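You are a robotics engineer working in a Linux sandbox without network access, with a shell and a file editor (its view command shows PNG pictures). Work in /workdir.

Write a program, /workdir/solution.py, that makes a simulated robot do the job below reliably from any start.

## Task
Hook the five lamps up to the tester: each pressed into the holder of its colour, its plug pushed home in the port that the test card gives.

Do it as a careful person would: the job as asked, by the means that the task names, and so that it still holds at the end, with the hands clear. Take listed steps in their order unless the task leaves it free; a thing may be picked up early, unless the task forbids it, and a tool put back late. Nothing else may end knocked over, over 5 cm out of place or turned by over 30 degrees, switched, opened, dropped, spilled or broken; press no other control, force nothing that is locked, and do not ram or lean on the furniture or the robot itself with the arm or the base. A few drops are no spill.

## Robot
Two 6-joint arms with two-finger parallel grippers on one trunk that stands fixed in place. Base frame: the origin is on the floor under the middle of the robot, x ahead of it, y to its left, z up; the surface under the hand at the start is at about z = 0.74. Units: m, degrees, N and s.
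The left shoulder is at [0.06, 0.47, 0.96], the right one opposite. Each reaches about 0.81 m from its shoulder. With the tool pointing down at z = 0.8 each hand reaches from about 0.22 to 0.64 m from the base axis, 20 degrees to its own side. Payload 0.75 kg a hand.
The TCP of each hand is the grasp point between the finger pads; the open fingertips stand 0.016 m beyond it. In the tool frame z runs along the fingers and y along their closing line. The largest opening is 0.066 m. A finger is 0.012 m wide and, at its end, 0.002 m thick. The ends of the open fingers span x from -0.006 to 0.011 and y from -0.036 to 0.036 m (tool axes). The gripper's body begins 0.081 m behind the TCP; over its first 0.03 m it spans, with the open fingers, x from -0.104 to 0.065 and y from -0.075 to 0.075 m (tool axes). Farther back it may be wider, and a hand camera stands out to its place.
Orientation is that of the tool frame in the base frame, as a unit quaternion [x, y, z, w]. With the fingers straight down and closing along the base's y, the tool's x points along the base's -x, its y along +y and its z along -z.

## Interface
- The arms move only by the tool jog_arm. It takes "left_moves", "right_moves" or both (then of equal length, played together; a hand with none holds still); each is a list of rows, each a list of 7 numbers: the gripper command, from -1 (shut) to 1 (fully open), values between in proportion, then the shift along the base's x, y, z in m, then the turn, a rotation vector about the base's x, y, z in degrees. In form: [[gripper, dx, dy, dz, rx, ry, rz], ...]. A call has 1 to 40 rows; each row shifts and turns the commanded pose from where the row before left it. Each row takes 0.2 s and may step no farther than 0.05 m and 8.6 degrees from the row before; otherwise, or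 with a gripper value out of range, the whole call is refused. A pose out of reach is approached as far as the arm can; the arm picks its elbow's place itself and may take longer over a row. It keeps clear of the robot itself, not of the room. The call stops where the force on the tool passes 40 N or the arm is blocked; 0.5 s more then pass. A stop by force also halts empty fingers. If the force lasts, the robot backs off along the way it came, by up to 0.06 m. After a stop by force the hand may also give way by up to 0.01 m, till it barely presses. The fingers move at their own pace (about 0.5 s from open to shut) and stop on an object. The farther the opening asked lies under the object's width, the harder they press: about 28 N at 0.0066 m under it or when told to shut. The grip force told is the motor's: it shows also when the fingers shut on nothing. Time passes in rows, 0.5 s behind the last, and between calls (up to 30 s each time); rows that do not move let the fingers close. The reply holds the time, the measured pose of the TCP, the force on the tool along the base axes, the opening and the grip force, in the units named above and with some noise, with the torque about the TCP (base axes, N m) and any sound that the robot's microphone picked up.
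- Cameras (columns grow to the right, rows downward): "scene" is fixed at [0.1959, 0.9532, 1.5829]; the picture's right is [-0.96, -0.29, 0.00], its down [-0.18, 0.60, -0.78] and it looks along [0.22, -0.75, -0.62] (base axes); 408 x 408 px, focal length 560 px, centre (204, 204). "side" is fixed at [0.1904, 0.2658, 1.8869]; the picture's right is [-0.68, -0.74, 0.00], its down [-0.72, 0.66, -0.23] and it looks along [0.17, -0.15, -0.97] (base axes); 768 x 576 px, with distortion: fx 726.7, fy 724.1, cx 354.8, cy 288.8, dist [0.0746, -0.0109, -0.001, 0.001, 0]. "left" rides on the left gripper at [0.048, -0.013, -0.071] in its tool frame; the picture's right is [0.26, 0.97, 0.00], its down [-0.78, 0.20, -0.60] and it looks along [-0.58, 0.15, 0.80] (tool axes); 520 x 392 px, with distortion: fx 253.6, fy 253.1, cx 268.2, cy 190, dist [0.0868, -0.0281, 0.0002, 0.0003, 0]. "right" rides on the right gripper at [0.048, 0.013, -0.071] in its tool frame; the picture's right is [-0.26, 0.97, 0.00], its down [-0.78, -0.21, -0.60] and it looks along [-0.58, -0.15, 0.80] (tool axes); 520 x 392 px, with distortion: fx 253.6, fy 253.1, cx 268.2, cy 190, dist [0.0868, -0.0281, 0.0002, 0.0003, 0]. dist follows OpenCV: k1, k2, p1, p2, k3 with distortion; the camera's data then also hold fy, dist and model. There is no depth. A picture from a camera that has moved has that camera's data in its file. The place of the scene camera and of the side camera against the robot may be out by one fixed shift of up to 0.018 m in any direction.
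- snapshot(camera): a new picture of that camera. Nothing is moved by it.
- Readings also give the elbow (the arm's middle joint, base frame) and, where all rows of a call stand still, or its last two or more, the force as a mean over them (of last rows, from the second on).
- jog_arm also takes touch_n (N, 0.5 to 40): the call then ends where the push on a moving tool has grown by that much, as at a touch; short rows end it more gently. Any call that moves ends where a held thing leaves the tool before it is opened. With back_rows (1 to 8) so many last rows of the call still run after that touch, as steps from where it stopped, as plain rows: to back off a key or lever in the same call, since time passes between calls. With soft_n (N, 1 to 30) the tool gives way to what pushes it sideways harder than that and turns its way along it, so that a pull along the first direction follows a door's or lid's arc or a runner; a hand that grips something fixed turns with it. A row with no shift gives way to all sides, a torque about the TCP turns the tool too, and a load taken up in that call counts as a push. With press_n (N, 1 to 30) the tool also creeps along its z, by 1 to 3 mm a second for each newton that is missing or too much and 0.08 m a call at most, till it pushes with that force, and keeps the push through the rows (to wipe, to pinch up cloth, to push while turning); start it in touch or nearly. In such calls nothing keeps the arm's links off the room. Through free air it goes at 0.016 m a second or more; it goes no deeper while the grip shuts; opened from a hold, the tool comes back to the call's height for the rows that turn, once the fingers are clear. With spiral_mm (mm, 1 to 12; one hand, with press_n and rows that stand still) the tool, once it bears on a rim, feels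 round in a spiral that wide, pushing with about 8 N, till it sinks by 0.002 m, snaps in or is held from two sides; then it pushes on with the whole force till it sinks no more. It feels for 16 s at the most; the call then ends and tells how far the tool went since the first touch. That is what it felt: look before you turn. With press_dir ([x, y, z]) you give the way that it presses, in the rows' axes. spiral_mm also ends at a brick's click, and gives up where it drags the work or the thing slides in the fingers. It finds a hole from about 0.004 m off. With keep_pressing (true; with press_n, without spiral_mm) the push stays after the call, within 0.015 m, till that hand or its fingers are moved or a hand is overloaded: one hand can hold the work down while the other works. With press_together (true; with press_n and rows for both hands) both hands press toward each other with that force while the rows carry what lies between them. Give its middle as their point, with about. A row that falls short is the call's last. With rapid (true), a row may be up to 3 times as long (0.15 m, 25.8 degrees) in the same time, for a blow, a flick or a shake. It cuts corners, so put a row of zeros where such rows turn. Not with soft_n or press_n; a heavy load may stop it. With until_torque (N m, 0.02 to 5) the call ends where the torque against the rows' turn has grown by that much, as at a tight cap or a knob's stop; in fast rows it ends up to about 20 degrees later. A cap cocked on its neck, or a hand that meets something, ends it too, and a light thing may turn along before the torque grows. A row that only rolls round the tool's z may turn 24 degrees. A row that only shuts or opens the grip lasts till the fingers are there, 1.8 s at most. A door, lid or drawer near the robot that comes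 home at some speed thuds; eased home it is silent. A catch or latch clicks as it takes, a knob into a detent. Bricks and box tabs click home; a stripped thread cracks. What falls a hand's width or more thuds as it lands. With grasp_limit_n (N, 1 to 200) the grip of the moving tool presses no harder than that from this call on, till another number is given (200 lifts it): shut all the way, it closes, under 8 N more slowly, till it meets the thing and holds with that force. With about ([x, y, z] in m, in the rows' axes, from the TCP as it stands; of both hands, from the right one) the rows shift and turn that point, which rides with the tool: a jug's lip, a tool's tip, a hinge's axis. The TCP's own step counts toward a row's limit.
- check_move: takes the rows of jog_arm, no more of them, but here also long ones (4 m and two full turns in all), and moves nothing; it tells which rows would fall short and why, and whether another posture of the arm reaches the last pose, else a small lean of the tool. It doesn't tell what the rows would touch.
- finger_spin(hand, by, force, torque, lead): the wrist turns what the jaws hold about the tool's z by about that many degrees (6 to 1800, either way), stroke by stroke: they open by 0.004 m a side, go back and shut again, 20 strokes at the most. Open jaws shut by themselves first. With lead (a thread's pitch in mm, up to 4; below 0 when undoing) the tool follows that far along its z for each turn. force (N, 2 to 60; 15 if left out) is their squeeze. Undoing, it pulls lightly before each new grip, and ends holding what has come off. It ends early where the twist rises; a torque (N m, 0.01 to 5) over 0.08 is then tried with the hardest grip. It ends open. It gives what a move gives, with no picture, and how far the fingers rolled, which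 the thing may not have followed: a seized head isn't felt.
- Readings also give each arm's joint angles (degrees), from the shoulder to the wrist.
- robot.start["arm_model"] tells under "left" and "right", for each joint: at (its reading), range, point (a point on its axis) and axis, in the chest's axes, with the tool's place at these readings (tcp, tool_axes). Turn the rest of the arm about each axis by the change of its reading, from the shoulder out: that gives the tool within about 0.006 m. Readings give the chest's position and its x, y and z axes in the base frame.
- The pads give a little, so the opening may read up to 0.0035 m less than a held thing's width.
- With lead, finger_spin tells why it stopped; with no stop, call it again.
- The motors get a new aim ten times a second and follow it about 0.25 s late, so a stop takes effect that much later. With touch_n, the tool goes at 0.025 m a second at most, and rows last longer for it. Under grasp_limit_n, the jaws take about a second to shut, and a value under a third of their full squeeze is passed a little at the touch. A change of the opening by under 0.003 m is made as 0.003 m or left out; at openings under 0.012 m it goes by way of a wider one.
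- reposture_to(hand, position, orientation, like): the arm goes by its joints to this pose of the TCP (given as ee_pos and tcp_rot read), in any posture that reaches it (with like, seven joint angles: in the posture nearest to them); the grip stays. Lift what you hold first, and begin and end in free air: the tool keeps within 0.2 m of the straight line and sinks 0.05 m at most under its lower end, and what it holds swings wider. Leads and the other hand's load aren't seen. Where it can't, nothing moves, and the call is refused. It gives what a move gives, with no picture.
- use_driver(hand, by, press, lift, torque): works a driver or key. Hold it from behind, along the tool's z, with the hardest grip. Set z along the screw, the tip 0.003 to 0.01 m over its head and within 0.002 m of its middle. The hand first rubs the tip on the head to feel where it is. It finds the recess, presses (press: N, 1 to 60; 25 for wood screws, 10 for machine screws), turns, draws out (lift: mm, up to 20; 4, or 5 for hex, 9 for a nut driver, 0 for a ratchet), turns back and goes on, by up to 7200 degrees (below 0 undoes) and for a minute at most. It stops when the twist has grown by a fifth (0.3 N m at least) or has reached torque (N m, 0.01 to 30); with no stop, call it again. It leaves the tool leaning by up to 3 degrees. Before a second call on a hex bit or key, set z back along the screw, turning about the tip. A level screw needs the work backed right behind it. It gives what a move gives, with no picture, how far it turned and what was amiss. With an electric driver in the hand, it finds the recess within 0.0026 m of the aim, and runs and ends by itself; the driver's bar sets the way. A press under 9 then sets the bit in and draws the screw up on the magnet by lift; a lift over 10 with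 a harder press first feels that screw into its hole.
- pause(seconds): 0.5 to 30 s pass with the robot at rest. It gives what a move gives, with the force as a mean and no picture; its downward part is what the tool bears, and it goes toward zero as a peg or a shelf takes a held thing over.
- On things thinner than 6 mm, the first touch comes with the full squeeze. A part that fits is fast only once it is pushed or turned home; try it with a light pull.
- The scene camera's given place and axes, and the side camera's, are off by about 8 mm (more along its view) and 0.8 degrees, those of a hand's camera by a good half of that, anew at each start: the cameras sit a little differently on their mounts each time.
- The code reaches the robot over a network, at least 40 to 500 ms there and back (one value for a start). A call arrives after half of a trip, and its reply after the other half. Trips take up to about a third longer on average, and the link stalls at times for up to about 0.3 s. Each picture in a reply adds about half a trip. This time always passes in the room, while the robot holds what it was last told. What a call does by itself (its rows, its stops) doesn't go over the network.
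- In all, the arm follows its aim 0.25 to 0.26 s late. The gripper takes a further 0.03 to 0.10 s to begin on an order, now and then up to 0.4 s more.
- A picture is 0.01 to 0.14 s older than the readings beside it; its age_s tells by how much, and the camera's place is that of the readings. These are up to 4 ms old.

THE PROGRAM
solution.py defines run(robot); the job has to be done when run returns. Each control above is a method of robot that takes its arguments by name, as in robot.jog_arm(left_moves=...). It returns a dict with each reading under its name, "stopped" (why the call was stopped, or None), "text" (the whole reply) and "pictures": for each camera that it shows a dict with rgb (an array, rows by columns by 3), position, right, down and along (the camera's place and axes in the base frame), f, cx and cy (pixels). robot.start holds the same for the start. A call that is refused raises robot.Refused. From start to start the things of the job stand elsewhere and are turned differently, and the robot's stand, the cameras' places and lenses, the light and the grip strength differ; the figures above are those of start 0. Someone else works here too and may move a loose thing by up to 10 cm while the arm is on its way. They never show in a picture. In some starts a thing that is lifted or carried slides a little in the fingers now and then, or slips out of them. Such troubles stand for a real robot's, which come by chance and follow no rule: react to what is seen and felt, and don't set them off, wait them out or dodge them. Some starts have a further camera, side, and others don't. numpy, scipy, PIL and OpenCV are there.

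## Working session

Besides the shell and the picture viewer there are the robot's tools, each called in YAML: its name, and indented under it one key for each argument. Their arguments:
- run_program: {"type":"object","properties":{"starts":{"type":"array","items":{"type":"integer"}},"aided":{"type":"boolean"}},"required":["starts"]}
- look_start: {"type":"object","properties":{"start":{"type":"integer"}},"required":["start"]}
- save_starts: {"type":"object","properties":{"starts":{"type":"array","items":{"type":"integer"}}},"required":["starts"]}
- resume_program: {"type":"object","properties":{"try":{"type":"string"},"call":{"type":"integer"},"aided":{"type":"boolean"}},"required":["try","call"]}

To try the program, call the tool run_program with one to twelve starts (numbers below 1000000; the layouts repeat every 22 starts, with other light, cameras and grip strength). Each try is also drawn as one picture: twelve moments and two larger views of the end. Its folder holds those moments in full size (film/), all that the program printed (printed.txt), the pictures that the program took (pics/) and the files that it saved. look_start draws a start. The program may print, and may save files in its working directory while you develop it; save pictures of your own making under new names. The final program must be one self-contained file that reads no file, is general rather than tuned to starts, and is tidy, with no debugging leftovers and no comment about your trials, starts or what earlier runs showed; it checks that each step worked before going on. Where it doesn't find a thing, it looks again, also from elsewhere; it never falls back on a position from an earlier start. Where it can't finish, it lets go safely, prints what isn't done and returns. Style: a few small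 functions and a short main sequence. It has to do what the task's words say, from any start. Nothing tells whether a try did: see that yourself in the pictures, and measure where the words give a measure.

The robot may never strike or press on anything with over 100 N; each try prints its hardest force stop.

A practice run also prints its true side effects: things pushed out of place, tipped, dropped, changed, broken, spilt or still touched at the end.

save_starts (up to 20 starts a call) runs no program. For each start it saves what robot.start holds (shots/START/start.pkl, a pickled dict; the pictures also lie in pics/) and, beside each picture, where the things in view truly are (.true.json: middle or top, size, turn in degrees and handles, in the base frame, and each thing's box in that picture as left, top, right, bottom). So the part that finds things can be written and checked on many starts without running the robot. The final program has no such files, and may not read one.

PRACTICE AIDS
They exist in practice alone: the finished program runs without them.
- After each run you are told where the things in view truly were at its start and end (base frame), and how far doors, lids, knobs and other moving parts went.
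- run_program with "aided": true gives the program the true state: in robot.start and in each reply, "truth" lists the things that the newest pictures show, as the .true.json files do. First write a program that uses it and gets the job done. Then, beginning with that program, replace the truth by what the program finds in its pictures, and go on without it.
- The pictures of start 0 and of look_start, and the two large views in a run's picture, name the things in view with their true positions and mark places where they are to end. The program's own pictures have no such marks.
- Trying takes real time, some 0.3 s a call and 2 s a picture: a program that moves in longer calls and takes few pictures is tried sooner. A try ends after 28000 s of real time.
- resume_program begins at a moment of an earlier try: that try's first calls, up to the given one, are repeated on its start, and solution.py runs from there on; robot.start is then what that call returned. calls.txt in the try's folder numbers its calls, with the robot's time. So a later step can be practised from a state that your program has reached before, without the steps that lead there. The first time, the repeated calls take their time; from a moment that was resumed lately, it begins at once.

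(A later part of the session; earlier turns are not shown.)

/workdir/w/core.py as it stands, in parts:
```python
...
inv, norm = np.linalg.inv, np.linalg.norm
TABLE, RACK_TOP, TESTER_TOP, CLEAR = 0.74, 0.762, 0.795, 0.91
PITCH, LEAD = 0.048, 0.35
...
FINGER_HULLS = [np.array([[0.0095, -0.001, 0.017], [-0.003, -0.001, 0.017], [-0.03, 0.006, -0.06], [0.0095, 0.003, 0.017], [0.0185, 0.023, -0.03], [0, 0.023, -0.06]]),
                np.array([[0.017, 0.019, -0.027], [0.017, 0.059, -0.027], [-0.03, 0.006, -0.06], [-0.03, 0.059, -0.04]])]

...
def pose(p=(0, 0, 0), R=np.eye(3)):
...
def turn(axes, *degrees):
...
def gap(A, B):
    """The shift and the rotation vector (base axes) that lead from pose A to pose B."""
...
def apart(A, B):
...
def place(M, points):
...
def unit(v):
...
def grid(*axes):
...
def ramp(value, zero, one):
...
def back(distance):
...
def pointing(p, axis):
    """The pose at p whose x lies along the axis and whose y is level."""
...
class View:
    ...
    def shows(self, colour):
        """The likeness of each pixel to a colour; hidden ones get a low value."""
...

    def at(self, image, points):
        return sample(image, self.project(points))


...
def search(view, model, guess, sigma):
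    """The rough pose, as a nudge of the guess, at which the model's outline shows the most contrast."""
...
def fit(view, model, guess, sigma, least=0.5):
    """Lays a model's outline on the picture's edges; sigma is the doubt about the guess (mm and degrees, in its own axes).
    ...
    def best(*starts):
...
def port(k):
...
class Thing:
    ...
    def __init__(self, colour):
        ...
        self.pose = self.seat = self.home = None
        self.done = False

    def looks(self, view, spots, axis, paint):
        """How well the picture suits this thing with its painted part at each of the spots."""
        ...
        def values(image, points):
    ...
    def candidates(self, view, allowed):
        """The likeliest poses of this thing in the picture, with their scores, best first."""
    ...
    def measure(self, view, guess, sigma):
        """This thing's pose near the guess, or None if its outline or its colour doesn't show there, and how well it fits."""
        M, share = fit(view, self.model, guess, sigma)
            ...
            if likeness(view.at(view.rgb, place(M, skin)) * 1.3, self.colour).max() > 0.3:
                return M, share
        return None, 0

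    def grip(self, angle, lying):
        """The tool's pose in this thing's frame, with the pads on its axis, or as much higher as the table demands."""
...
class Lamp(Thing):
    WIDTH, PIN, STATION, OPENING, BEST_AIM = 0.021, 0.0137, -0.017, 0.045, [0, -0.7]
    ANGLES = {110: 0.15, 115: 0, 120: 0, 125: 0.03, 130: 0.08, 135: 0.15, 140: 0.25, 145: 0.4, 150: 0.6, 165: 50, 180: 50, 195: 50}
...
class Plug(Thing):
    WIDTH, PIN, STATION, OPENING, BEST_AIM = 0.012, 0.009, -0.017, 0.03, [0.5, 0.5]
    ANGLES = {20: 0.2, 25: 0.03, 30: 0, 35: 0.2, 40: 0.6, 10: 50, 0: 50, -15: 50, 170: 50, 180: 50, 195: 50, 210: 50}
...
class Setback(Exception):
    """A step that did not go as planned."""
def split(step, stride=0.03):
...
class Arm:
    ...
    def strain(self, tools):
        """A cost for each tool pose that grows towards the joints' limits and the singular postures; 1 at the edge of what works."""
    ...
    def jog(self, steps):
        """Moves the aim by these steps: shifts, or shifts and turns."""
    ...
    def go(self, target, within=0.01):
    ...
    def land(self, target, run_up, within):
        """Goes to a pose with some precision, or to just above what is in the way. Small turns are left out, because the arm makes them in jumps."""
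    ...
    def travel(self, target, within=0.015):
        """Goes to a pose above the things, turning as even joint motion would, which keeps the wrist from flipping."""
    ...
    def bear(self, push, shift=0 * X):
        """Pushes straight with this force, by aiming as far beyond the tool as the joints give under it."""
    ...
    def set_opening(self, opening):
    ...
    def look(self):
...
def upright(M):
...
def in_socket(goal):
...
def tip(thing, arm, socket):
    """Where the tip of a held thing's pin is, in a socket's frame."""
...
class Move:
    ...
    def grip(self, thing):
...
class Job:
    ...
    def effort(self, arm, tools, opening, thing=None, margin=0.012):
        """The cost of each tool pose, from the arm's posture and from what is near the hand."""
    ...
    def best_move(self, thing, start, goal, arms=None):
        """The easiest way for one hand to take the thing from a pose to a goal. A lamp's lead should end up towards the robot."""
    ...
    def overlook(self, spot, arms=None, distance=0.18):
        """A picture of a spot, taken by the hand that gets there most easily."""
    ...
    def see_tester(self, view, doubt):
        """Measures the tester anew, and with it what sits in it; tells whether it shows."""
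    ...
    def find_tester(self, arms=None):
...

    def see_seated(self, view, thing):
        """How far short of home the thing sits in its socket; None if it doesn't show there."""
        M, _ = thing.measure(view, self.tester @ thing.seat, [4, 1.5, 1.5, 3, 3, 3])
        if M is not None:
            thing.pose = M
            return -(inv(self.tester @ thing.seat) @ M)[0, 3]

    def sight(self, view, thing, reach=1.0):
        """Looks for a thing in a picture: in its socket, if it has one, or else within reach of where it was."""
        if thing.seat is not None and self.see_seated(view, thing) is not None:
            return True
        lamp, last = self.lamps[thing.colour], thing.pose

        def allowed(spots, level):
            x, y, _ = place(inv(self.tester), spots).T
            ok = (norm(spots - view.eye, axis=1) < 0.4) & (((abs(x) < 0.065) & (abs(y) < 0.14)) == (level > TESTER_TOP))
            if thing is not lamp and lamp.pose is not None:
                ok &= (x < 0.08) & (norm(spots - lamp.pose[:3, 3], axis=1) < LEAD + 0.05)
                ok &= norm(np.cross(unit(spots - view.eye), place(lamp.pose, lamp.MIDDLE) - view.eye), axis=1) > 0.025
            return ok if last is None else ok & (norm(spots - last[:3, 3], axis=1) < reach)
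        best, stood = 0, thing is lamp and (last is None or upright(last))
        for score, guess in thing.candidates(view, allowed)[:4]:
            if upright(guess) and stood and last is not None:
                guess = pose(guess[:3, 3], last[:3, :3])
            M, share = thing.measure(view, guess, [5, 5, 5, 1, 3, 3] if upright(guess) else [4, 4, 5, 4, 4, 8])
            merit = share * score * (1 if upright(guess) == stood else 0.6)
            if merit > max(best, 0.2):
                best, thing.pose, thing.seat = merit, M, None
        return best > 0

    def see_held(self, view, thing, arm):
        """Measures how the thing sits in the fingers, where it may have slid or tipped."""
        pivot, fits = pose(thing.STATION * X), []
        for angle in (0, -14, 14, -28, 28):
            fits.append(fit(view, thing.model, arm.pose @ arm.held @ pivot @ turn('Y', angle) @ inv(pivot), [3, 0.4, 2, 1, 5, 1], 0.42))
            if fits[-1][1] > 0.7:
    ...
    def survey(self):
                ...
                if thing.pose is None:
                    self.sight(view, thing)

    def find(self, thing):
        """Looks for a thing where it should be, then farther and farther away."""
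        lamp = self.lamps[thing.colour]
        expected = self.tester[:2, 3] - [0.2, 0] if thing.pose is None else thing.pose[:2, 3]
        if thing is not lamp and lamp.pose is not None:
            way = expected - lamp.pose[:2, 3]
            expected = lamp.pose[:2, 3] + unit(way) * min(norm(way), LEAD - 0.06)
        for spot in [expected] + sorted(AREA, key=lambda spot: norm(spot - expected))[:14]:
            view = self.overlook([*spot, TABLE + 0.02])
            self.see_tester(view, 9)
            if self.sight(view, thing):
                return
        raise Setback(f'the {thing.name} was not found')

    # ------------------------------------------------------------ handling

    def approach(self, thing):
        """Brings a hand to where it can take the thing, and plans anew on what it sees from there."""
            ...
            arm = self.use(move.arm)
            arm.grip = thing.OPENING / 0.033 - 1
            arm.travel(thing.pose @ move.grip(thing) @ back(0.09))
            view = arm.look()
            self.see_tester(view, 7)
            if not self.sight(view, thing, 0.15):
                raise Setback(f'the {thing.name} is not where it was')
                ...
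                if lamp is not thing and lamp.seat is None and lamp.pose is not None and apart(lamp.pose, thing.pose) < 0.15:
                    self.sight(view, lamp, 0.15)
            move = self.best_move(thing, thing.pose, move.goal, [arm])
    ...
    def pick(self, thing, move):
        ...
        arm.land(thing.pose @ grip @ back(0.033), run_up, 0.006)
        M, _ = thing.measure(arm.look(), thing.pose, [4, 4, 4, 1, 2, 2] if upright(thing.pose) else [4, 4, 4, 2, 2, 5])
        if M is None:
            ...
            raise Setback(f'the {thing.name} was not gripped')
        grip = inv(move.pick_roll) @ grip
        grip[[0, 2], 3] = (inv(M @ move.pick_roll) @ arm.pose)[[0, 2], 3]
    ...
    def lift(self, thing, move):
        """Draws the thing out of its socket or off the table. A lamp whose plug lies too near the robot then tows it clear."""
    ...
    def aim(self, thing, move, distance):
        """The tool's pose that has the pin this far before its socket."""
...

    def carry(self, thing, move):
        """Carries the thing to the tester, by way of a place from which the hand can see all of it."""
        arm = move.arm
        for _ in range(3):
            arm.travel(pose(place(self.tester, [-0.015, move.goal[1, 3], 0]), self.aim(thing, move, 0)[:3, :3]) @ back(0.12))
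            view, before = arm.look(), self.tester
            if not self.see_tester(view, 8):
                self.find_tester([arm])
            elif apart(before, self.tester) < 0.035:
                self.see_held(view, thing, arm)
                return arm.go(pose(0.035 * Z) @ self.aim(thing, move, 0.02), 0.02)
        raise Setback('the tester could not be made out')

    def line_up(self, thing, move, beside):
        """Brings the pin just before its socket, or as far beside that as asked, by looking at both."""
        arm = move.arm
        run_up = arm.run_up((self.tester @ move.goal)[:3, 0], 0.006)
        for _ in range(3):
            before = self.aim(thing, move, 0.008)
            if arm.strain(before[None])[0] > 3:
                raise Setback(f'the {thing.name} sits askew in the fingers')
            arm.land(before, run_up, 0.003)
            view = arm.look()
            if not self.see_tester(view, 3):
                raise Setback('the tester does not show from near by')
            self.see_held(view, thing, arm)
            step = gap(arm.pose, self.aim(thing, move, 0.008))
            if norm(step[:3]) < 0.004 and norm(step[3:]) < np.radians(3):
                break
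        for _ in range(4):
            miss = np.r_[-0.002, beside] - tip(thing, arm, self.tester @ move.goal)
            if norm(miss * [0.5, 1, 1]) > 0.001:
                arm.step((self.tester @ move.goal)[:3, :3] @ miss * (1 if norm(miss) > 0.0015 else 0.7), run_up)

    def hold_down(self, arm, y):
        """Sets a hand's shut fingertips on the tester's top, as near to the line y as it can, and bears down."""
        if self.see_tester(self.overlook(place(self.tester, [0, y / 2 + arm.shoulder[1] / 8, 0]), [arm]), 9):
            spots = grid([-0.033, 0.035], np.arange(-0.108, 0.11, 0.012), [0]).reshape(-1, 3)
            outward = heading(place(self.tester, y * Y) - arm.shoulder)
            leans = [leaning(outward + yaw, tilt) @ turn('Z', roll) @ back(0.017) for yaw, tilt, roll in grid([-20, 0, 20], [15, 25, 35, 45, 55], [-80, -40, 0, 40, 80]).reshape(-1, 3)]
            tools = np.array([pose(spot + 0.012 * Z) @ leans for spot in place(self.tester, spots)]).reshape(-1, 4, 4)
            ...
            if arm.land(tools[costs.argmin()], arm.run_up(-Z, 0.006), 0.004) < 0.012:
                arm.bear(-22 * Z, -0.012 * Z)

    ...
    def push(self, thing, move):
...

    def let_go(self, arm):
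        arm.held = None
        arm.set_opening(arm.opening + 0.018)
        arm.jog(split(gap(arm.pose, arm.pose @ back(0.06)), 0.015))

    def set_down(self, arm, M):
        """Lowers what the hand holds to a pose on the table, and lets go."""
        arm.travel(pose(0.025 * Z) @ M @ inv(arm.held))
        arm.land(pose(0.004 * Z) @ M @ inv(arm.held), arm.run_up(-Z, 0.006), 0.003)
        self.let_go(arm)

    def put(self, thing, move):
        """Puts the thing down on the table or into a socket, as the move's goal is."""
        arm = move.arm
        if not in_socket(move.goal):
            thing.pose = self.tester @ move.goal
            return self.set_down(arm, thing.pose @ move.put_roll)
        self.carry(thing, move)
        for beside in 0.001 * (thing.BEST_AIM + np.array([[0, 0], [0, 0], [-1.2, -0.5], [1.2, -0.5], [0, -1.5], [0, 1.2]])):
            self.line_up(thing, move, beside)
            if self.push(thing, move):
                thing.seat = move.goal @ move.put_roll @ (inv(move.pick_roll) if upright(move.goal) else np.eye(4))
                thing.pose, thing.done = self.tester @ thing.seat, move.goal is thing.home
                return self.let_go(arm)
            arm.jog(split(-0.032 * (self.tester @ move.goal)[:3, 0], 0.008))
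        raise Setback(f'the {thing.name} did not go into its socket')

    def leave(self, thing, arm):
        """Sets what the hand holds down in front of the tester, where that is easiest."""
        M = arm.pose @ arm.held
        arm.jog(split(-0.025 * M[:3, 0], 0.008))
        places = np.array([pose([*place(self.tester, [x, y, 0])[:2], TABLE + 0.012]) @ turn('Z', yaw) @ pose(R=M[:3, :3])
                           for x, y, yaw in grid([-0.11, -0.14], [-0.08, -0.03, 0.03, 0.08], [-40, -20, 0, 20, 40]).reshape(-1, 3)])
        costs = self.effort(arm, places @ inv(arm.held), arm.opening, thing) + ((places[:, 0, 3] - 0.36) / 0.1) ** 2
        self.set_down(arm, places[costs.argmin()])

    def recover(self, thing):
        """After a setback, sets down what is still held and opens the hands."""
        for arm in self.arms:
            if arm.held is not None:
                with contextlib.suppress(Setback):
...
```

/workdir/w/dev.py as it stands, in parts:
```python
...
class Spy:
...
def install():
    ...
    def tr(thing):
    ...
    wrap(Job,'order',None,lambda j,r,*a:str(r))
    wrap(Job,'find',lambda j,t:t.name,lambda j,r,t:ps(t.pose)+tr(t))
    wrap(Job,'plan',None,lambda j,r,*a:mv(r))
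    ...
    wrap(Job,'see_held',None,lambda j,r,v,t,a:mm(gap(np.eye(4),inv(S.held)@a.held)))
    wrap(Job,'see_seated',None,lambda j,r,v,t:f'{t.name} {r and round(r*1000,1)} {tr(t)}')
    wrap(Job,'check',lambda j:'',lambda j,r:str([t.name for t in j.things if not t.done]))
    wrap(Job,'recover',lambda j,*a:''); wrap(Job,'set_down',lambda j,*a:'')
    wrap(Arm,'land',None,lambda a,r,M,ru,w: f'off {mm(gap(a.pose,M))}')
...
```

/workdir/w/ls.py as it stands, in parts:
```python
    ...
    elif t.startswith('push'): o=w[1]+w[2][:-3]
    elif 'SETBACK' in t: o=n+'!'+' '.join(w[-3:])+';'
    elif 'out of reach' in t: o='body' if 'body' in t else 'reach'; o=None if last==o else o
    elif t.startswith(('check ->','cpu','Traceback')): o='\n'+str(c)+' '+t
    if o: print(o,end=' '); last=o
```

View /workdir/w/m2.png

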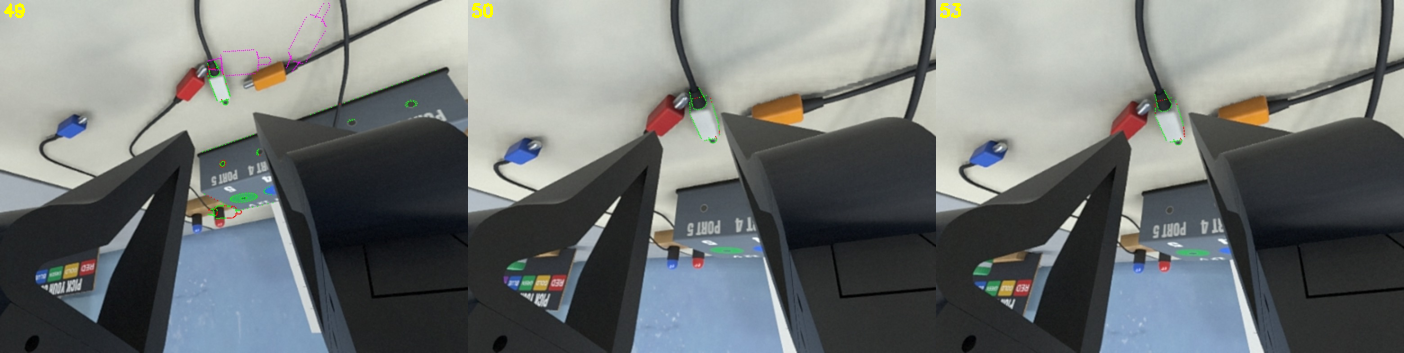

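```bash
cd /workdir/w; python3 - <<'E'
from off import *
for run in runs('027*'):
    out=[];first={}
    for l in open(f'/workdir/runs/{run}/log.txt'):
        m=re.search(r'mount =+ (\w+ \w+)',l)
        if m: nm=m[1]; new=nm not in first; first[nm]=1
        m=re.search(r'find -> \S+ h(\S+) e(\S+)\) true \[(\S+), (\S+), (\S+)\] tilt (\d+)',l)
        if m and 'plug' in nm and new: out.append(f'{nm[:2]} z{m[5][2:]} t{m[6]} h{m[1]} x{m[3]}'); new=False
    print(run,' | '.join(out))
R=pickle.load(open('cands2.pkl','rb')); best={}
for r in R:
    k=(r['run'],r['n'],r['name']); r['m']=r['share']+.4*r['again']
    if r['ok'] and (k not in best or r['m']>best[k]['m']): best[k]=r
for kind in ('up','lying','plug'):
  for w in (0,1):
    T=np.array([r['m'] for r in best.values() if r['kind']==kind and ('white' in r['name'])==w and (kind!='plug' or r['tilt'] in range(80,101))]); F=np.array([r['m'] for r in R if r['kind']==kind and ('white' in r['name'])==w and r['err']>.065])
    print(kind,w,len(T),[(t,round((T>t).mean(),2),int((F>t).sum())) for t in (.65,.75,.85,.95,1.05)])
E
```

```text
027_start10 wh z747 t86 h119 x0.297 | gr z746 t90 h152 x0.297 | bl z746 t90 h132 x0.344 | re z746 t90 h110 x0.373 | or z746 t90 h-111 x0.368
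027_start3 or z746 t90 h-108 x0.362 | wh z746 t90 h-85 x0.246 | gr z746 t90 h156 x0.306 | bl z746 t89 h156 x0.322 | re z746 t90 h-172 x0.432
027_start5 wh z746 t90 h111 x0.331 | gr z746 t90 h-177 x0.244 | bl z746 t90 h-105 x0.274 | re z746 t90 h160 x0.238
up 0 120 [(0.65, np.float64(1.0), 13), (0.75, np.float64(1.0), 10), (0.85, np.float64(0.99), 3), (0.95, np.float64(0.96), 1), (1.05, np.float64(0.89), 0)]
up 1 44 [(0.65, np.float64(1.0), 11), (0.75, np.float64(1.0), 7), (0.85, np.float64(1.0), 5), (0.95, np.float64(0.93), 0), (1.05, np.float64(0.66), 0)]
lying 0 30 [(0.65, np.float64(1.0), 57), (0.75, np.float64(0.9), 16), (0.85, np.float64(0.7), 11), (0.95, np.float64(0.5), 8), (1.05, np.float64(0.37), 2)]
lying 1 1 [(0.65, np.float64(1.0), 64), (0.75, np.float64(1.0), 26), (0.85, np.float64(1.0), 4), (0.95, np.float64(1.0), 0), (1.05, np.float64(0.0), 0)]
plug 0 138 [(0.65, np.float64(0.97), 26), (0.75, np.float64(0.92), 6), (0.85, np.float64(0.86), 0), (0.95, np.float64(0.75), 0), (1.05, np.float64(0.69), 0)]
plug 1 41 [(0.65, np.float64(0.93), 109), (0.75, np.float64(0.93), 42), (0.85, np.float64(0.83), 15), (0.95, np.float64(0.73), 2), (1.05, np.float64(0.63), 0)]
```

```bash
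cd /workdir/w; python3 - <<'E'
def sub(path, a, b):
    s=open(path).read(); assert s.count(a)==1,(path,a,s.count(a)); open(path,'w').write(s.replace(a,b))
def between(path, a, b, new):
    s=open(path).read(); i=s.index(a); j=s.index(b,i); open(path,'w').write(s[:i]+new+s[j:])
p='p1_see.py'
sub(p,"[0.017, 0.059, -0.027], [-0.03, 0.006, -0.06], [-0.03, 0.059, -0.04]","[0.017, 0.041, -0.027], [-0.03, 0.006, -0.06], [-0.03, 0.041, -0.04]")
sub(p,"        self.done = False\n","        self.done = self.handled = False\n")
sub(p,'''if its outline or its colour doesn't show there, and how well it fits."""''','''if its outline or its colour doesn't show there, and how sure that is (about 1 is sure)."""''')
sub(p,"                return M, share\n        return None, 0","                return M, share + 0.4 * self.looks(view, place(M, [self.MIDDLE]), M[:3, 0], view.shows(self.colour))[0]\n        return None, 0")
sub(p,"WIDTH, PIN, STATION, OPENING, BEST_AIM = 0.021, 0.0137, -0.017, 0.045, [0, -0.7]","WIDTH, PIN, STATION, OPENING, RAISE, BEST_AIM = 0.021, 0.0137, -0.017, 0.045, 0, [0, -0.7]")
sub(p,"WIDTH, PIN, STATION, OPENING, BEST_AIM = 0.012, 0.009, -0.017, 0.03, [0.5, 0.5]","WIDTH, PIN, STATION, OPENING, RAISE, BEST_AIM = 0.012, 0.009, -0.017, 0.027, 0.017, [0, 0.5]")
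sub(p,'''    def at(self, image, points):''','''    def marks(self):
        """How much each pixel stands out from its surroundings; hidden ones get a middling value."""
        return np.where(self.free > 0, ramp(norm(self.rgb - cv2.blur(self.rgb, (31, 31)), axis=2), 15, 50), 0.4).astype(np.float32)

    def at(self, image, points):''')
p='p4_job.py'
between(p,"    def see_seated(self, view, thing):","    def see_held(",'''    def see_seated(self, view, thing):
        """Tells whether the thing shows in its socket, and notes whether it is all the way home there."""
        seat = self.tester @ thing.seat
        M, _ = thing.measure(view, seat, [4, 1.5, 1.5, 3, 3, 3])
        if M is not None:
            thing.pose, thing.done = M, apart(thing.seat, thing.home) < 0.001 and abs((inv(seat) @ M)[0, 3]) < 0.004
        return M is not None

    def may_lie(self, thing, view, spots, level, reach):
        """Which of some spots at one level the thing can be at."""
        x, y, _ = place(inv(self.tester), spots).T
        ok = (norm(spots - view.eye, axis=1) < 0.4) & (((abs(x) < 0.065) & (abs(y) < 0.14)) == (level > TESTER_TOP))
        for lamp in self.lamps.values():
            if isinstance(thing, Plug) and lamp.pose is not None and lamp.colour == thing.colour:
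                ok &= (x < 0.08) & (norm(spots - lamp.pose[:3, 3], axis=1) < LEAD + 0.05)
                ok &= norm(np.cross(unit(spots - view.eye), place(lamp.pose, lamp.MIDDLE) - view.eye), axis=1) > 0.025
        return ok if thing.pose is None else ok & (norm(spots - thing.pose[:3, 3], axis=1) < reach)

    def sight(self, view, thing, sure, reach=1.0):
        """Looks for a thing in a picture: in its socket, if it has one, or else within reach of where it was."""
        if thing.seat is not None and self.see_seated(view, thing):
            return True
        last, found = thing.pose, []
        for _, guess in thing.candidates(view, lambda spots, level: self.may_lie(thing, view, spots, level, reach))[:4]:
            if upright(guess) and last is not None and upright(last):
                guess = pose(guess[:3, 3], last[:3, :3])
            M, merit = thing.measure(view, guess, [5, 5, 5, 1, 3, 3] if upright(guess) else [4, 4, 5, 4, 4, 8])
            unlikely = isinstance(thing, Lamp) and not (upright(guess) or thing.handled) or thing.seat is not None
            found.append((merit - 0.2 * unlikely - (0.25 * apart(guess, last) / reach if last is not None else 0), M))
        merit, M = max(found, key=lambda item: item[0], default=(0, None))
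        if merit > sure:
            thing.pose, thing.seat = M, None
        return merit > sure

''')
sub(p,"                    self.sight(view, thing)\n","                    self.sight(view, thing, 0.95)\n")
between(p,"    def find(self, thing):","    # ------------------------------------------------------------ handling",'''    def find(self, thing):
        """Looks for a thing where it should be, then farther and farther away and with less and less demand; tells whether it showed."""
        lamp = self.lamps[thing.colour]
        expected = self.tester[:2, 3] - [0.2, 0] if thing.pose is None else thing.pose[:2, 3]
        if thing is not lamp and lamp.pose is not None:
            way = expected - lamp.pose[:2, 3]
            expected = lamp.pose[:2, 3] + unit(way) * min(norm(way), LEAD - 0.06)
        for sure, count in ((0.92, 3), (0.8, 9), (0.65, 18)):
            for spot in [expected] + sorted(AREA, key=lambda spot: norm(spot - expected))[:count]:
                view = self.overlook([*spot, TABLE + 0.02])
                self.see_tester(view, 9)
                if self.sight(view, thing, sure):
                    return True
        return False

''')
sub(p,"            arm.grip = thing.OPENING / 0.033 - 1\n","            arm.grip = opening / 0.033 - 1\n")
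sub(p,"    def approach(self, thing):","    def approach(self, thing, opening):")
sub(p,"if not self.sight(view, thing, 0.15):","if not self.sight(view, thing, 0.55, 0.15):")
sub(p,"self.sight(view, lamp, 0.15)","self.sight(view, lamp, 0.85, 0.15)")
between(p,"        M, _ = thing.measure(arm.look(), thing.pose,","        grip = inv(move.pick_roll) @ grip",'''        M, _ = fit(arm.look(), thing.model, thing.pose, [4, 4, 4, 1, 2, 2] if upright(thing.pose) else [4, 4, 4, 2, 2, 5])
        if M is None:
            raise Setback(f'the {thing.name} does not show from near by')
        thing.pose, thing.handled = M, True
        if arm.land(M @ grip, run_up, 0.0018) > 0.009:
            raise Setback(f'the fingers did not get round the {thing.name}')
        arm.set_opening(0)
        if abs(arm.opening + 0.001 - thing.WIDTH) > 0.003:
            raise Setback(f'the {thing.name} was not gripped')
''')
between(p,"    def carry(self, thing, move):","    def hold_down(",'''    def carry(self, thing, move):
        """Carries the thing to a place from which the hand can see all of the tester."""
        arm = move.arm
        for _ in range(3):
            arm.travel(pose(place(self.tester, [-0.015, move.goal[1, 3], 0]), self.aim(thing, move, 0)[:3, :3]) @ back(0.12))
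            view, before = arm.look(), self.tester
            if not self.see_tester(view, 8):
                self.find_tester([arm])
            elif apart(before, self.tester) < 0.035:
                return self.see_held(view, thing, arm)
        raise Setback('the tester could not be made out')

    def close_in(self, thing, move):
        """Goes down to where the pin and its socket can be measured together, which for a plug is a little above the port.
        The readings' error changes on the way down, and will go on changing like that for the rest of it."""
        arm, height, far = move.arm, move.arm.pose[2, 3], self.tester @ move.goal
        arm.go(pose(0.035 * Z) @ self.aim(thing, move, 0.02), 0.02)
        run_up = arm.run_up(far[:3, 0], 0.006)
        for distance in (0.015, 0.006, 0.006, 0.006):
            lookout = pose(thing.RAISE * Z) @ self.aim(thing, move, distance)
            if arm.strain(lookout[None])[0] > 3:
                raise Setback(f'the {thing.name} sits askew in the fingers')
            arm.land(lookout, run_up, 0.003)
            view = arm.look()
            if not self.see_tester(view, 6 if distance > 0.01 else 2.5):
                raise Setback('the tester does not show from near by')
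            self.see_held(view, thing, arm)
            step = gap(arm.pose, pose(thing.RAISE * Z) @ self.aim(thing, move, 0.006))
            if distance < 0.01 and norm(step[:3]) < 0.004 and norm(step[3:]) < np.radians(3):
                break
        self.tester = pose(gap(far, self.tester @ move.goal)[:3] * thing.RAISE / (height - arm.pose[2, 3])) @ self.tester
        return run_up

    def line_up(self, thing, move, beside):
        """Brings the pin just before its socket, or as far beside that as asked."""
        self.carry(thing, move)
        run_up, socket = self.close_in(thing, move), self.tester @ move.goal
        for _ in range(4):
            miss = np.r_[-0.002, beside] - tip(thing, move.arm, socket)
            if norm(miss * [0.5, 1, 1]) > 0.001:
                move.arm.step(socket[:3, :3] @ miss * (1 if norm(miss) > 0.0015 else 0.7), run_up)

''')
sub(p,"arm.bear(-22 * Z, -0.012 * Z)","arm.bear(-16 * Z, -0.012 * Z)")
between(p,"    def let_go(self, arm):","AREA = ",'''    def let_go(self, arm):
        arm.held = None
        if arm.grip == -1:
            arm.set_opening(arm.opening + 0.016)
        arm.jog(split(gap(arm.pose, arm.pose @ back(0.06)), 0.015))

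    def set_down(self, thing, arm, goal, turns=(0,)):
        """Sets the thing down near a goal in front of the tester, where the table is bare and it can be taken again."""
        view = self.overlook(place(self.tester, goal[:3, 3]), [arm])
        self.see_tester(view, 9)
        options = grid(np.arange(-0.04, 0.041, 0.02), np.arange(-0.08, 0.081, 0.02), turns).reshape(-1, 3)
        places = np.array([self.tester @ pose(goal[:3, 3] + [x, y, 0]) @ turn('Z', yaw) @ pose(R=goal[:3, :3]) for x, y, yaw in options])
        around = grid(*2 * [np.linspace(-0.027, 0.027, 19)], [0]).reshape(-1, 3)
        costs = 6 * view.at(view.marks(), (places @ pose(thing.MIDDLE))[:, None, :3, 3] + around).mean(1) + norm(options[:, :2], axis=1) / 0.15
        costs += self.effort(arm, places @ inv(arm.held), arm.opening, thing, 0.005)
        M = places[min(np.argsort(costs)[:10], key=lambda i: costs[i] + self.best_move(thing, places[i], thing.home).cost / 2)]
        arm.travel(pose(0.03 * Z) @ M @ inv(arm.held))
        arm.land(pose(0.005 * Z) @ M @ inv(arm.held), arm.run_up(-Z, 0.006), 0.003)
        thing.pose = pointing(M[:3, 3], M[:3, 0])
        self.let_go(arm)

    def put(self, thing, move):
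        """Puts the thing down on the table or into a socket, as the move's goal is."""
        if not in_socket(move.goal):
            return self.set_down(thing, move.arm, move.goal @ move.put_roll)
        for beside in 0.001 * (thing.BEST_AIM + np.array([[0, 0], [0, 0], [-1.2, -0.5], [1.2, -0.5], [0, 1.2]])):
            self.line_up(thing, move, beside)
            if self.push(thing, move):
                thing.seat = move.goal @ move.put_roll @ (inv(move.pick_roll) if upright(move.goal) else np.eye(4))
                thing.pose, thing.done = self.tester @ thing.seat, move.goal is thing.home
                return self.let_go(move.arm)
            move.arm.jog(split(-0.032 * (self.tester @ move.goal)[:3, 0], 0.008))
        raise Setback(f'the {thing.name} did not go into its socket')

    def recover(self, thing):
        """After a setback, sets down what is still held and takes the hands away."""
        for arm in self.arms:
            if arm.held is not None:
                M = arm.pose @ arm.held
                thing.pose, thing.seat = pose([*M[:2, 3], TABLE]), None
                with contextlib.suppress(Setback):
                    if arm.opening > 0.006:
                        arm.jog(split(-0.025 * M[:3, 0], 0.008))
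                        self.set_down(thing, arm, pose([-0.14, arm.shoulder[1] / 12, -0.043], (inv(self.tester) @ M)[:3, :3]), (-40, -20, 0, 20, 40))
            with contextlib.suppress(Setback):
                if arm.held is not None or arm.pose[2, 3] < CLEAR - 0.07:
                    self.let_go(arm)

    def mount(self, thing):
        """Takes a thing home, in as many moves and attempts as that needs."""
        lost = isinstance(thing, Plug) or thing.pose is None or thing.handled
        for attempt in range(8):
            try:
                if thing.done or lost and not self.find(thing) or thing.done:
                    return
                move = self.approach(thing, thing.OPENING - 0.006 * (attempt % 3 == 2))
                self.pick(thing, move)
                self.lift(thing, move)
                self.put(thing, move)
                lost = False
            except Setback as setback:
                print(f'{setback}; trying again')
                self.recover(thing)
                lost = True

    def check(self):
        """Takes back the mark 'done' from each thing that doesn't show at home, from any of several places."""
        doubted = [thing for thing in self.things if thing.done]
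        for spot in ([-0.07, 0.06, 0], [-0.07, -0.06, 0], [-0.11, 0, 0], [-0.02, 0.12, 0], [-0.02, -0.12, 0]):
            if doubted:
                view = self.overlook(place(self.tester, spot), distance=0.15)
                if not self.see_tester(view, 9):
                    view = self.find_tester()
                doubted = [thing for thing in doubted if not (self.see_seated(view, thing) and thing.done)]
        for thing in doubted:
            thing.done = False


''')
p='dev.py'
sub(p,"lambda j,r,v,t:f'{t.name} {r and round(r*1000,1)} {tr(t)}'","lambda j,r,v,t:f'{t.name} {r and mm(gap(np.eye(4),inv(j.tester@t.seat)@t.pose))} {tr(t)}'")
sub(p,"lambda j,r,t:ps(t.pose)+tr(t))","lambda j,r,t:(ps(t.pose) if r else 'NOT FOUND')+tr(t))")
sub(p,"wrap(Job,'set_down',lambda j,*a:'')","wrap(Job,'set_down',lambda j,*a:'',lambda j,r,t,*a:ps(t.pose))")
E
python3 build.py; python3 -m pyflakes core.py 2>&1 | head; sed -i "s/elif 'SETBACK' in t:/elif 'NOT FOUND' in t: o='NOTFOUND'\n    elif 'SETBACK' in t:/; s/('check ->','cpu','Traceback')/('check ->','cpu','Traceback','ABORT','PRINT Not','PRINT All')/" ls.py
cat > t44.py <<'E'
from off import *
j=pickle.load(open('/workdir/runs/028_start10/state_77.pkl','rb'))
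for t in j.things: t.handled=False
v=view('028_start10',48); j.overlook=lambda *a:v; a=j.arms[1]; p=j.plugs['white']; a.held=inv(p.grip(30,True)); a.opening=.011
a.travel=lambda M:0; a.land=lambda *x:0; a.jog=lambda s:0
t=time.time(); print(j.sight(v,p,.92),ps(p.pose)); j.set_down(p,a,pose([-.14,-.08,-.049])); print(ps(p.pose),time.time()-t)
for t in j.things: print(t.name,j.sight(v,t,.92),ps(t.pose),end='; ')
E
python3 t44.py
```

```text
python3.13: No module named pyflakes
True (352,-222,739 h-16 e-4)
(384,-232,738 h-3 e-3) 4.839368581771851
orange lamp False (538,16,759 h123 e-85); red lamp False (615,-349,754 h108 e-86); white lamp True (490,-181,787 h117 e-86); blue lamp False (636,-408,762 h96 e-86); green lamp False (326,-52,746 h95 e5); orange plug True (353,-193,742 h-94 e-3); red plug True (326,-228,736 h109 e6); white plug True (352,-222,739 h-16 e-4); blue plug True (306,-342,741 h94 e7); green plug True (313,-73,744 h-96 e-1); 
```

run_program:
  starts: [3,10,19,1,5,15]
  aided: true

```text
start 3: the program ran to its end; ended at 262 s after 119 calls; force stops 1, the hardest at 40 N; side effects: none; picture: runs/030_start3/film.png
truly, at the start (base frame, m): orange lamp lead middle [0.401, 0.196, 0.747]; orange plate lamp middle [0.527, 0.258, 0.774], turned -85.0 degrees; orange lamp plug middle [0.374, 0.044, 0.746], turned -87.0 degrees; red lamp lead middle [0.394, -0.197, 0.747]; red plate lamp middle [0.542, -0.242, 0.774], turned -98.0 degrees; red lamp plug middle [0.339, -0.068, 0.746], turned -105.0 degrees; white lamp lead middle [0.353, 0.346, 0.747]; white plate lamp middle [0.518, 0.367, 0.774], turned -85.0 degrees; white lamp plug middle [0.246, 0.254, 0.746], turned 67.0 degrees; blue lamp lead middle [0.371, -0.267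, 0.747]; blue plate lamp middle [0.535, -0.297, 0.774], turned -98.0 degrees; blue lamp plug middle [0.27, -0.169, 0.746], turned 115.0 degrees; green lamp lead middle [0.372, 0.275, 0.747]; green plate lamp middle [0.522, 0.313, 0.774], turned -85.0 degrees; green lamp plug middle [0.31, 0.149, 0.746], turned -78.0 degrees; lamp tester middle [0.521, -0.002, 0.768], turned -107.0 degrees
truly, at the end (base frame, m): orange lamp lead middle [0.401, 0.196, 0.747]; orange plate lamp middle [0.527, 0.258, 0.774], turned -85.0 degrees; orange lamp plug middle [0.374, 0.044, 0.746], turned -95.0 degrees; red lamp lead middle [0.394, -0.197, 0.747]; red plate lamp middle [0.542, -0.244, 0.774], turned -100.0 degrees; red lamp plug middle [0.339, -0.068, 0.746], turned -92.0 degrees; white lamp lead middle [0.353, 0.346, 0.747]; white plate lamp middle [0.518, 0.367, 0.774], turned -85.0 degrees; white lamp plug middle [0.246, 0.254, 0.746], turned 67.0 degrees; blue lamp lead middle [0.391, -0.018, 0.766]; blue plate lamp middle [0.5, -0.057, 0.807], turned -76.0 degrees; blue lamp plug middle [0.443, 0.049, 0.767], turned -96.0 degrees; green lamp lead middle [0.372, 0.275, 0.747]; green plate lamp middle [0.522, 0.313, 0.774], turned -85.0 degrees; green lamp plug middle [0.31, 0.149, 0.746], turned -78.0 degrees; lamp tester middle [0.507, -0.009, 0.768], turned -98.0 degrees

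start 10: the program ran to its end; ended at 995 s after 393 calls; force stops 2, the hardest at 40 N; side effects: lamp green lead is still touched; picture: runs/030_start10/film.png
truly, at the start (base frame, m): orange lamp lead middle [0.411, -0.034, 0.747]; orange plate lamp middle [0.543, 0.016, 0.774], turned -91.0 degrees; orange lamp plug middle [0.369, -0.182, 0.746], turned -92.0 degrees; red lamp lead middle [0.468, -0.357, 0.747]; red plate lamp middle [0.623, -0.36, 0.774], turned -82.0 degrees; red lamp plug middle [0.38, -0.248, 0.746], turned -89.0 degrees; white lamp lead middle [0.378, 0.121, 0.747]; white plate lamp middle [0.545, 0.126, 0.774], turned -91.0 degrees; white lamp plug middle [0.263, 0.04, 0.746], turned 61.0 degrees; blue lamp lead middle [0.466, -0.43, 0.747]; blue plate lamp middle [0.631, -0.414, 0.774], turned -82.0 degrees; blue lamp plug middle [0.341, -0.364, 0.746], turned 131.0 degrees; green lamp lead middle [0.39, 0.048, 0.747]; green plate lamp middle [0.544, 0.071, 0.774], turned -91.0 degrees; green lamp plug middle [0.316, -0.071, 0.746], turned -83.0 degrees; lamp rack middle [0.544, 0.071, 0.751], turned -91.0 degrees
truly, at the end (base frame, m): orange lamp lead middle [0.407, -0.034, 0.747]; orange plate lamp middle [0.542, 0.018, 0.774], turned -90.0 degrees; orange lamp plug middle [0.353, -0.182, 0.746], turned 149.0 degrees; red lamp lead middle [0.362, -0.209, 0.81]; red plate lamp middle [0.43, -0.137, 0.813], turned -90.0 degrees; red lamp plug middle [0.296, -0.143, 0.751], turned 2.0 degrees; white lamp lead middle [0.302, -0.156, 0.771]; white plate lamp middle [0.42, -0.184, 0.813], turned -118.0 degrees; white lamp plug middle [0.274, -0.121, 0.75], turned -165.0 degrees; blue lamp lead middle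 [0.305, -0.164, 0.772]; blue plate lamp middle [0.411, -0.231, 0.813], turned -110.0 degrees; blue lamp plug middle [0.358, -0.123, 0.779], turned -8.0 degrees; green lamp lead middle [0.332, -0.195, 0.787]; green plate lamp middle [0.402, -0.278, 0.813], turned -131.0 degrees; green lamp plug middle [0.339, -0.217, 0.78], turned 166.0 degrees; lamp tester middle [0.416, -0.183, 0.773], turned -101.0 degrees
truly, parts that move: brown kit mailer right front ear turns from 90 (shut) to 0 (open) degrees: -0 at the start, -0 to -0 on the way, -0 at the end

start 19: the program ran to its end; ended at 1239 s after 701 calls; force stops 0; side effects: lamp white plug is still touched; picture: runs/030_start19/film.png
truly, at the start (base frame, m): orange lamp lead middle [0.378, 0.119, 0.747]; orange plate lamp middle [0.514, 0.155, 0.774], turned -97.0 degrees; orange lamp plug middle [0.322, -0.025, 0.746], turned -98.0 degrees; red lamp lead middle [0.383, -0.247, 0.747]; red plate lamp middle [0.536, -0.272, 0.774], turned -90.0 degrees; red lamp plug middle [0.311, -0.126, 0.746], turned -97.0 degrees; white lamp lead middle [0.361, 0.275, 0.747]; white plate lamp middle [0.526, 0.264, 0.774], turned -97.0 degrees; white lamp plug middle [0.238, 0.206, 0.746], turned 56.0 degrees; blue lamp lead middle [0.37, -0.319, 0.747]; blue plate lamp middle [0.536, -0.327, 0.774], turned -90.0 degrees; blue lamp plug middle [0.256, -0.236, 0.746], turned 123.0 degrees; green lamp lead middle [0.365, 0.202, 0.747]; green plate lamp middle [0.52, 0.209, 0.774], turned -97.0 degrees; green lamp plug middle [0.28, 0.091, 0.746], turned -89.0 degrees; lamp tester middle [0.504, -0.041, 0.768], turned -102.0 degrees
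truly, at the end (base frame, m): orange lamp lead middle [0.409, 0.061, 0.765]; orange plate lamp middle [0.524, 0.054, 0.807], turned -115.0 degrees; orange lamp plug middle [0.438, -0.026, 0.766], turned 78.0 degrees; red lamp lead middle [0.383, -0.247, 0.747]; red plate lamp middle [0.536, -0.272, 0.774], turned -90.0 degrees; red lamp plug middle [0.312, -0.125, 0.746], turned -14.0 degrees; white lamp lead middle [0.39, -0.06, 0.767]; white plate lamp middle [0.505, -0.04, 0.807], turned -117.0 degrees; white lamp plug middle [0.388, -0.113, 0.76], turned -102.0 degrees; blue lamp lead middle [0.37, -0.319, 0.747]; blue plate lamp middle [0.536, -0.327, 0.774], turned -90.0 degrees; blue lamp plug middle [0.256, -0.236, 0.746], turned 123.0 degrees; green lamp lead middle [0.366, 0.206, 0.747]; green plate lamp middle [0.52, 0.213, 0.774], turned -96.0 degrees; green lamp plug middle [0.28, 0.094, 0.746], turned -62.0 degrees; lamp tester middle [0.505, -0.04, 0.768], turned -102.0 degrees
truly, parts that move: brown kit mailer right inner wall turns from 90 (shut) to 0 (open) degrees: 0 at the start, 0 to 0 on the way, 0 at the end

start 1: the program ran to its end; ended at 1337 s after 594 calls; force stops 4, the hardest at 42 N; side effects: lamp orange plug is still touched; picture: runs/030_start1/film.png
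truly, at the start (base frame, m): orange lamp lead middle [0.413, 0.131, 0.747]; orange plate lamp middle [0.553, 0.13, 0.774], turned -112.0 degrees; orange lamp plug middle [0.321, 0.006, 0.746], turned -113.0 degrees; red lamp lead middle [0.402, -0.268, 0.747]; red plate lamp middle [0.553, -0.299, 0.774], turned -93.0 degrees; red lamp plug middle [0.335, -0.144, 0.746], turned -99.0 degrees; white lamp lead middle [0.437, 0.286, 0.747]; white plate lamp middle [0.594, 0.232, 0.774], turned -112.0 degrees; white lamp plug middle [0.3, 0.252, 0.746], turned 41.0 degrees; blue lamp lead middle [0.385, -0.339, 0.747]; blue plate lamp middle [0.551, -0.354, 0.774], turned -93.0 degrees; blue lamp plug middle [0.275, -0.251, 0.746], turned 120.0 degrees; green lamp lead middle [0.422, 0.215, 0.747]; green plate lamp middle [0.573, 0.181, 0.774], turned -112.0 degrees; green lamp plug middle [0.31, 0.129, 0.746], turned -104.0 degrees; lamp tester middle [0.496, -0.068, 0.768], turned -86.0 degrees
truly, at the end (base frame, m): orange lamp lead middle [0.4, -0.014, 0.769]; orange plate lamp middle [0.51, 0.027, 0.807], turned -110.0 degrees; orange lamp plug middle [0.459, -0.083, 0.767], turned -159.0 degrees; red lamp lead middle [0.402, -0.036, 0.765]; red plate lamp middle [0.521, -0.02, 0.807], turned -76.0 degrees; red lamp plug middle [0.444, 0.013, 0.766], turned -83.0 degrees; white lamp lead middle [0.467, -0.136, 0.764]; white plate lamp middle [0.531, -0.067, 0.807], turned -125.0 degrees; white lamp plug middle [0.484, -0.175, 0.766], turned -78.0 degrees; blue lamp lead middle [0.419, -0.105, 0.764]; blue plate lamp middle [0.541, -0.114, 0.807], turned -84.0 degrees; blue lamp plug middle [0.454, -0.034, 0.766], turned -168.0 degrees; green lamp lead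 middle [0.46, -0.11, 0.769]; green plate lamp middle [0.551, -0.161, 0.807], turned -131.0 degrees; green lamp plug middle [0.473, -0.128, 0.766], turned -72.0 degrees; lamp tester middle [0.531, -0.067, 0.768], turned -78.0 degrees
truly, parts that move: brown kit mailer right inner wall turns from 90 (shut) to 0 (open) degrees: 0 at the start, 0 to 0 on the way, 0 at the end

start 5: the program ran to its end; ended at 794 s after 316 calls; force stops 0; side effects: none; picture: runs/030_start5/film.png
truly, at the start (base frame, m): orange lamp lead middle [0.348, 0.126, 0.747]; orange plate lamp middle [0.479, 0.174, 0.774], turned -91.0 degrees; orange lamp plug middle [0.305, -0.023, 0.746], turned -93.0 degrees; red lamp lead middle [0.318, -0.203, 0.747]; red plate lamp middle [0.472, -0.214, 0.774], turned -85.0 degrees; red lamp plug middle [0.235, -0.089, 0.746], turned -92.0 degrees; white lamp lead middle [0.316, 0.28, 0.747]; white plate lamp middle [0.482, 0.284, 0.774], turned -91.0 degrees; white lamp plug middle [0.2, 0.2, 0.746], turned 61.0 degrees; blue lamp lead middle [0.311, -0.276, 0.747]; blue plate lamp middle [0.477, -0.269, 0.774], turned -85.0 degrees; blue lamp plug middle [0.19, -0.203, 0.746], turned 128.0 degrees; green lamp lead middle [0.327, 0.208, 0.747]; green plate lamp middle [0.481, 0.229, 0.774], turned -91.0 degrees; green lamp plug middle [0.252, 0.089, 0.746], turned -84.0 degrees; lamp tester middle [0.427, -0.018, 0.768], turned -96.0 degrees
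truly, at the end (base frame, m): orange lamp lead middle [0.318, 0.061, 0.765]; orange plate lamp middle [0.438, 0.077, 0.807], turned -89.0 degrees; orange lamp plug middle [0.359, -0.011, 0.766], turned 37.0 degrees; red lamp lead middle [0.318, -0.203, 0.747]; red plate lamp middle [0.472, -0.214, 0.774], turned -85.0 degrees; red lamp plug middle [0.235, -0.089, 0.746], turned -92.0 degrees; white lamp lead middle [0.312, -0.026, 0.765]; white plate lamp middle [0.427, -0.018, 0.807], turned -113.0 degrees; white lamp plug middle [0.349, -0.106, 0.766], turned -80.0 degrees; blue lamp lead middle [0.311, -0.276, 0.747]; blue plate lamp middle [0.477, -0.269, 0.774], turned -85.0 degrees; blue lamp plug middle [0.19, -0.203, 0.746], turned 128.0 degrees; green lamp lead middle [0.329, -0.026, 0.776]; green plate lamp middle [0.417, -0.114, 0.807], turned -126.0 degrees; green lamp plug middle [0.348, -0.057, 0.766], turned -104.0 degrees; lamp tester middle [0.427, -0.018, 0.768], turned -96.0 degrees

start 15: the program ran to its end; ended at 1528 s after 701 calls; force stops 3, the hardest at 43 N; side effects: lamp blue plug is still touched; lamp red lead is still touched; lamp blue lead is still touched; picture: runs/030_start15/film.png
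truly, at the start (base frame, m): orange lamp lead middle [0.42, 0.223, 0.747]; orange plate lamp middle [0.541, 0.295, 0.774], turned -81.0 degrees; orange lamp plug middle [0.405, 0.069, 0.746], turned -82.0 degrees; red lamp lead middle [0.409, -0.21, 0.747]; red plate lamp middle [0.558, -0.253, 0.774], turned -97.0 degrees; red lamp plug middle [0.352, -0.081, 0.746], turned -104.0 degrees; white lamp lead middle [0.36, 0.369, 0.747]; white plate lamp middle [0.523, 0.403, 0.774], turned -81.0 degrees; white lamp plug middle [0.261, 0.269, 0.746], turned 72.0 degrees; blue lamp lead middle [0.388, -0.28, 0.747]; blue plate lamp middle [0.552, -0.307, 0.774], turned -97.0 degrees; blue lamp plug middle [0.285, -0.184, 0.746], turned 116.0 degrees; green lamp lead middle [0.385, 0.3, 0.747]; green plate lamp middle [0.532, 0.349, 0.774], turned -81.0 degrees; green lamp plug middle [0.333, 0.169, 0.746], turned -73.0 degrees; lamp tester middle [0.501, 0.01, 0.768], turned -95.0 degrees
truly, at the end (base frame, m): orange lamp lead middle [0.393, 0.085, 0.765]; orange plate lamp middle [0.507, 0.107, 0.807], turned -96.0 degrees; orange lamp plug middle [0.442, 0.008, 0.766], turned 92.0 degrees; red lamp lead middle [0.425, 0.045, 0.78]; red plate lamp middle [0.509, 0.059, 0.807], turned -49.0 degrees; red lamp plug middle [0.437, 0.104, 0.766], turned -89.0 degrees; white lamp lead middle [0.43, -0.056, 0.768]; white plate lamp middle [0.511, 0.011, 0.807], turned -95.0 degrees; white lamp plug middle [0.446, -0.088, 0.766], turned -87.0 degrees; blue lamp lead middle [0.397, -0.017, 0.802]; blue plate lamp middle [0.513, -0.037, 0.807], turned -69.0 degrees; blue lamp plug middle [0.431, 0.06, 0.774], turned -4.0 degrees; green lamp lead middle [0.416, -0.021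, 0.772]; green plate lamp middle [0.515, -0.085, 0.807], turned -82.0 degrees; green lamp plug middle [0.444, -0.04, 0.766], turned -87.0 degrees; lamp tester middle [0.511, 0.011, 0.768], turned -88.0 degrees
```

```bash
cd /workdir/w; python3 ls.py '030*' | cut -c1-330
```

```text
## /030_start1
20#8 white lamp: L2.3/140>3 SNAP9 
51#14 white plug: #23!where it was; L1.8/170>tab R0.7/25>5 #36!arm was stopped; FAIL22 FAIL4 SNAP19 
184#43 green lamp: L0.9/115>1 FAIL4 in4 R1.0/125>5 SNAP12 
253#56 green plug: R1.5/30>4 SNAP12 
298#63 blue lamp: R0.8/110>4 SNAP12 
324#68 blue plug: R0.5/25>2 SNAP17 
363#75 red lamp: R0.8/120>2 SNAP7 
392#81 red plug: R1.0/30>1 FAIL4 SNAP14 
447#92 orange lamp: L0.8/120>1 SNAP12 
479#97 orange plug: R0.9/195>tab R0.7/25>3 #108!arm was stopped; FAIL29 #113!arm was stopped; FAIL29 #117!arm was stopped; 
594 ABORT 
594 cpu 262 
## 030_start10
25#10 white lamp: L1.6/135>1 in4 R0.6/115>3 SNAP9 
80#20 white plug: R1.2/180>tab R0.8/25>5 SNAP14 
132#30 green lamp: L1.8/130>1 in4 R0.8/115>5 SNAP9 
185#41 green plug: R1.1/20>4 SNAP14 
222#48 blue lamp: R0.7/115>4 SNAP7 
246#53 blue plug: R0.8/25>2 SNAP22 
286#60 red lamp: R0.6/115>2 FAIL4 SNAP9 
332#72 red plug: R0.6/25>tab #77!arm was stopped; R0.7/210>tab #80!arm was stopped; R0.6/-15>tab R0.7/25>1 #88!from near by; #90!where it was; R1.0/30>1 #93!from near by; 
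393 ABORT 
393 cpu 240 
## 030_start15
30#11 red lamp: R1.9/135>2 SNAP14 
59#16 red plug: R1.3/180>tab L0.7/30>1 SNAP9 
118#28 orange lamp: L0.5/115>1 SNAP7 
147#33 orange plug: L0.9/20>3 SNAP12 
183#40 white lamp: L1.1/115>3 SNAP22 
214#45 white plug: L1.0/170>tab R0.7/25>5 R0.8/25>5 #62!arm was stopped; FAIL17 FAIL4 FAIL4 FAIL4 FAIL4 R0.9/25>5 FAIL4 FAIL4 FAIL4 FAIL4 FAIL22 R0.6/25>5 FAIL4 SNAP19 
514#106 green lamp: L2.6/135>5 SNAP12 
540#111 green plug: L2.5/20>4 FAIL24 SNAP14 
604#122 blue lamp: R0.9/125>4 SNAP9 
635#127 blue plug: R1.0/30>2 FAIL22 
701 ABORT 
701 cpu 310 
## 030_start19
18#7 orange lamp: L0.7/120>1 FAIL4 SNAP12 
63#15 orange plug: L0.9/30>3 SNAP17 
106#22 white lamp: L1.6/135>3 SNAP12 
134#27 white plug: L1.1/170>tab R0.5/25>5 FAIL4 FAIL4 FAIL4 FAIL4 FAIL4 R0.5/30>5 FAIL4 FAIL4 FAIL4 FAIL4 FAIL4 R0.5/30>5 FAIL4 FAIL4 FAIL4 FAIL4 FAIL4 R0.6/30>5 FAIL4 FAIL4 FAIL4 FAIL4 FAIL4 R0.6/30>5 FAIL4 FAIL4 FAIL4 FAIL4 FAIL4 R0.5/30>5 FAIL4 FAIL4 FAIL4 FAIL4 FAIL4 R0.8/30>5 FAIL4 
701 ABORT 
701 cpu 214 
## /030_start3
18#7 blue lamp: R1.0/115>4 SNAP9 
43#12 blue plug: R1.8/25>2 FAIL22 #19!arm was stopped; #21!where it was; #24!where it was; #31!where it was; #34!where it was; 
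119 ABORT 
119 cpu 59 
## /030_start5
60#24 orange lamp: L0.6/115>1 FAIL4 SNAP9 
102#34 orange plug: L1.0/25>3 SNAP14 
140#41 white lamp: L0.9/115>3 SNAP9 
166#46 white plug: L0.9/0>tab R1.2/25>5 SNAP14 
220#56 green lamp: L1.5/135>5 SNAP9 
245#61 green plug: L0.8/30>4 FAIL4 FAIL19 #72!in the fingers; #74!where it was; #76!where it was; #78!where it was; #80!where it was; 
316 ABORT 
316 cpu 156 
```

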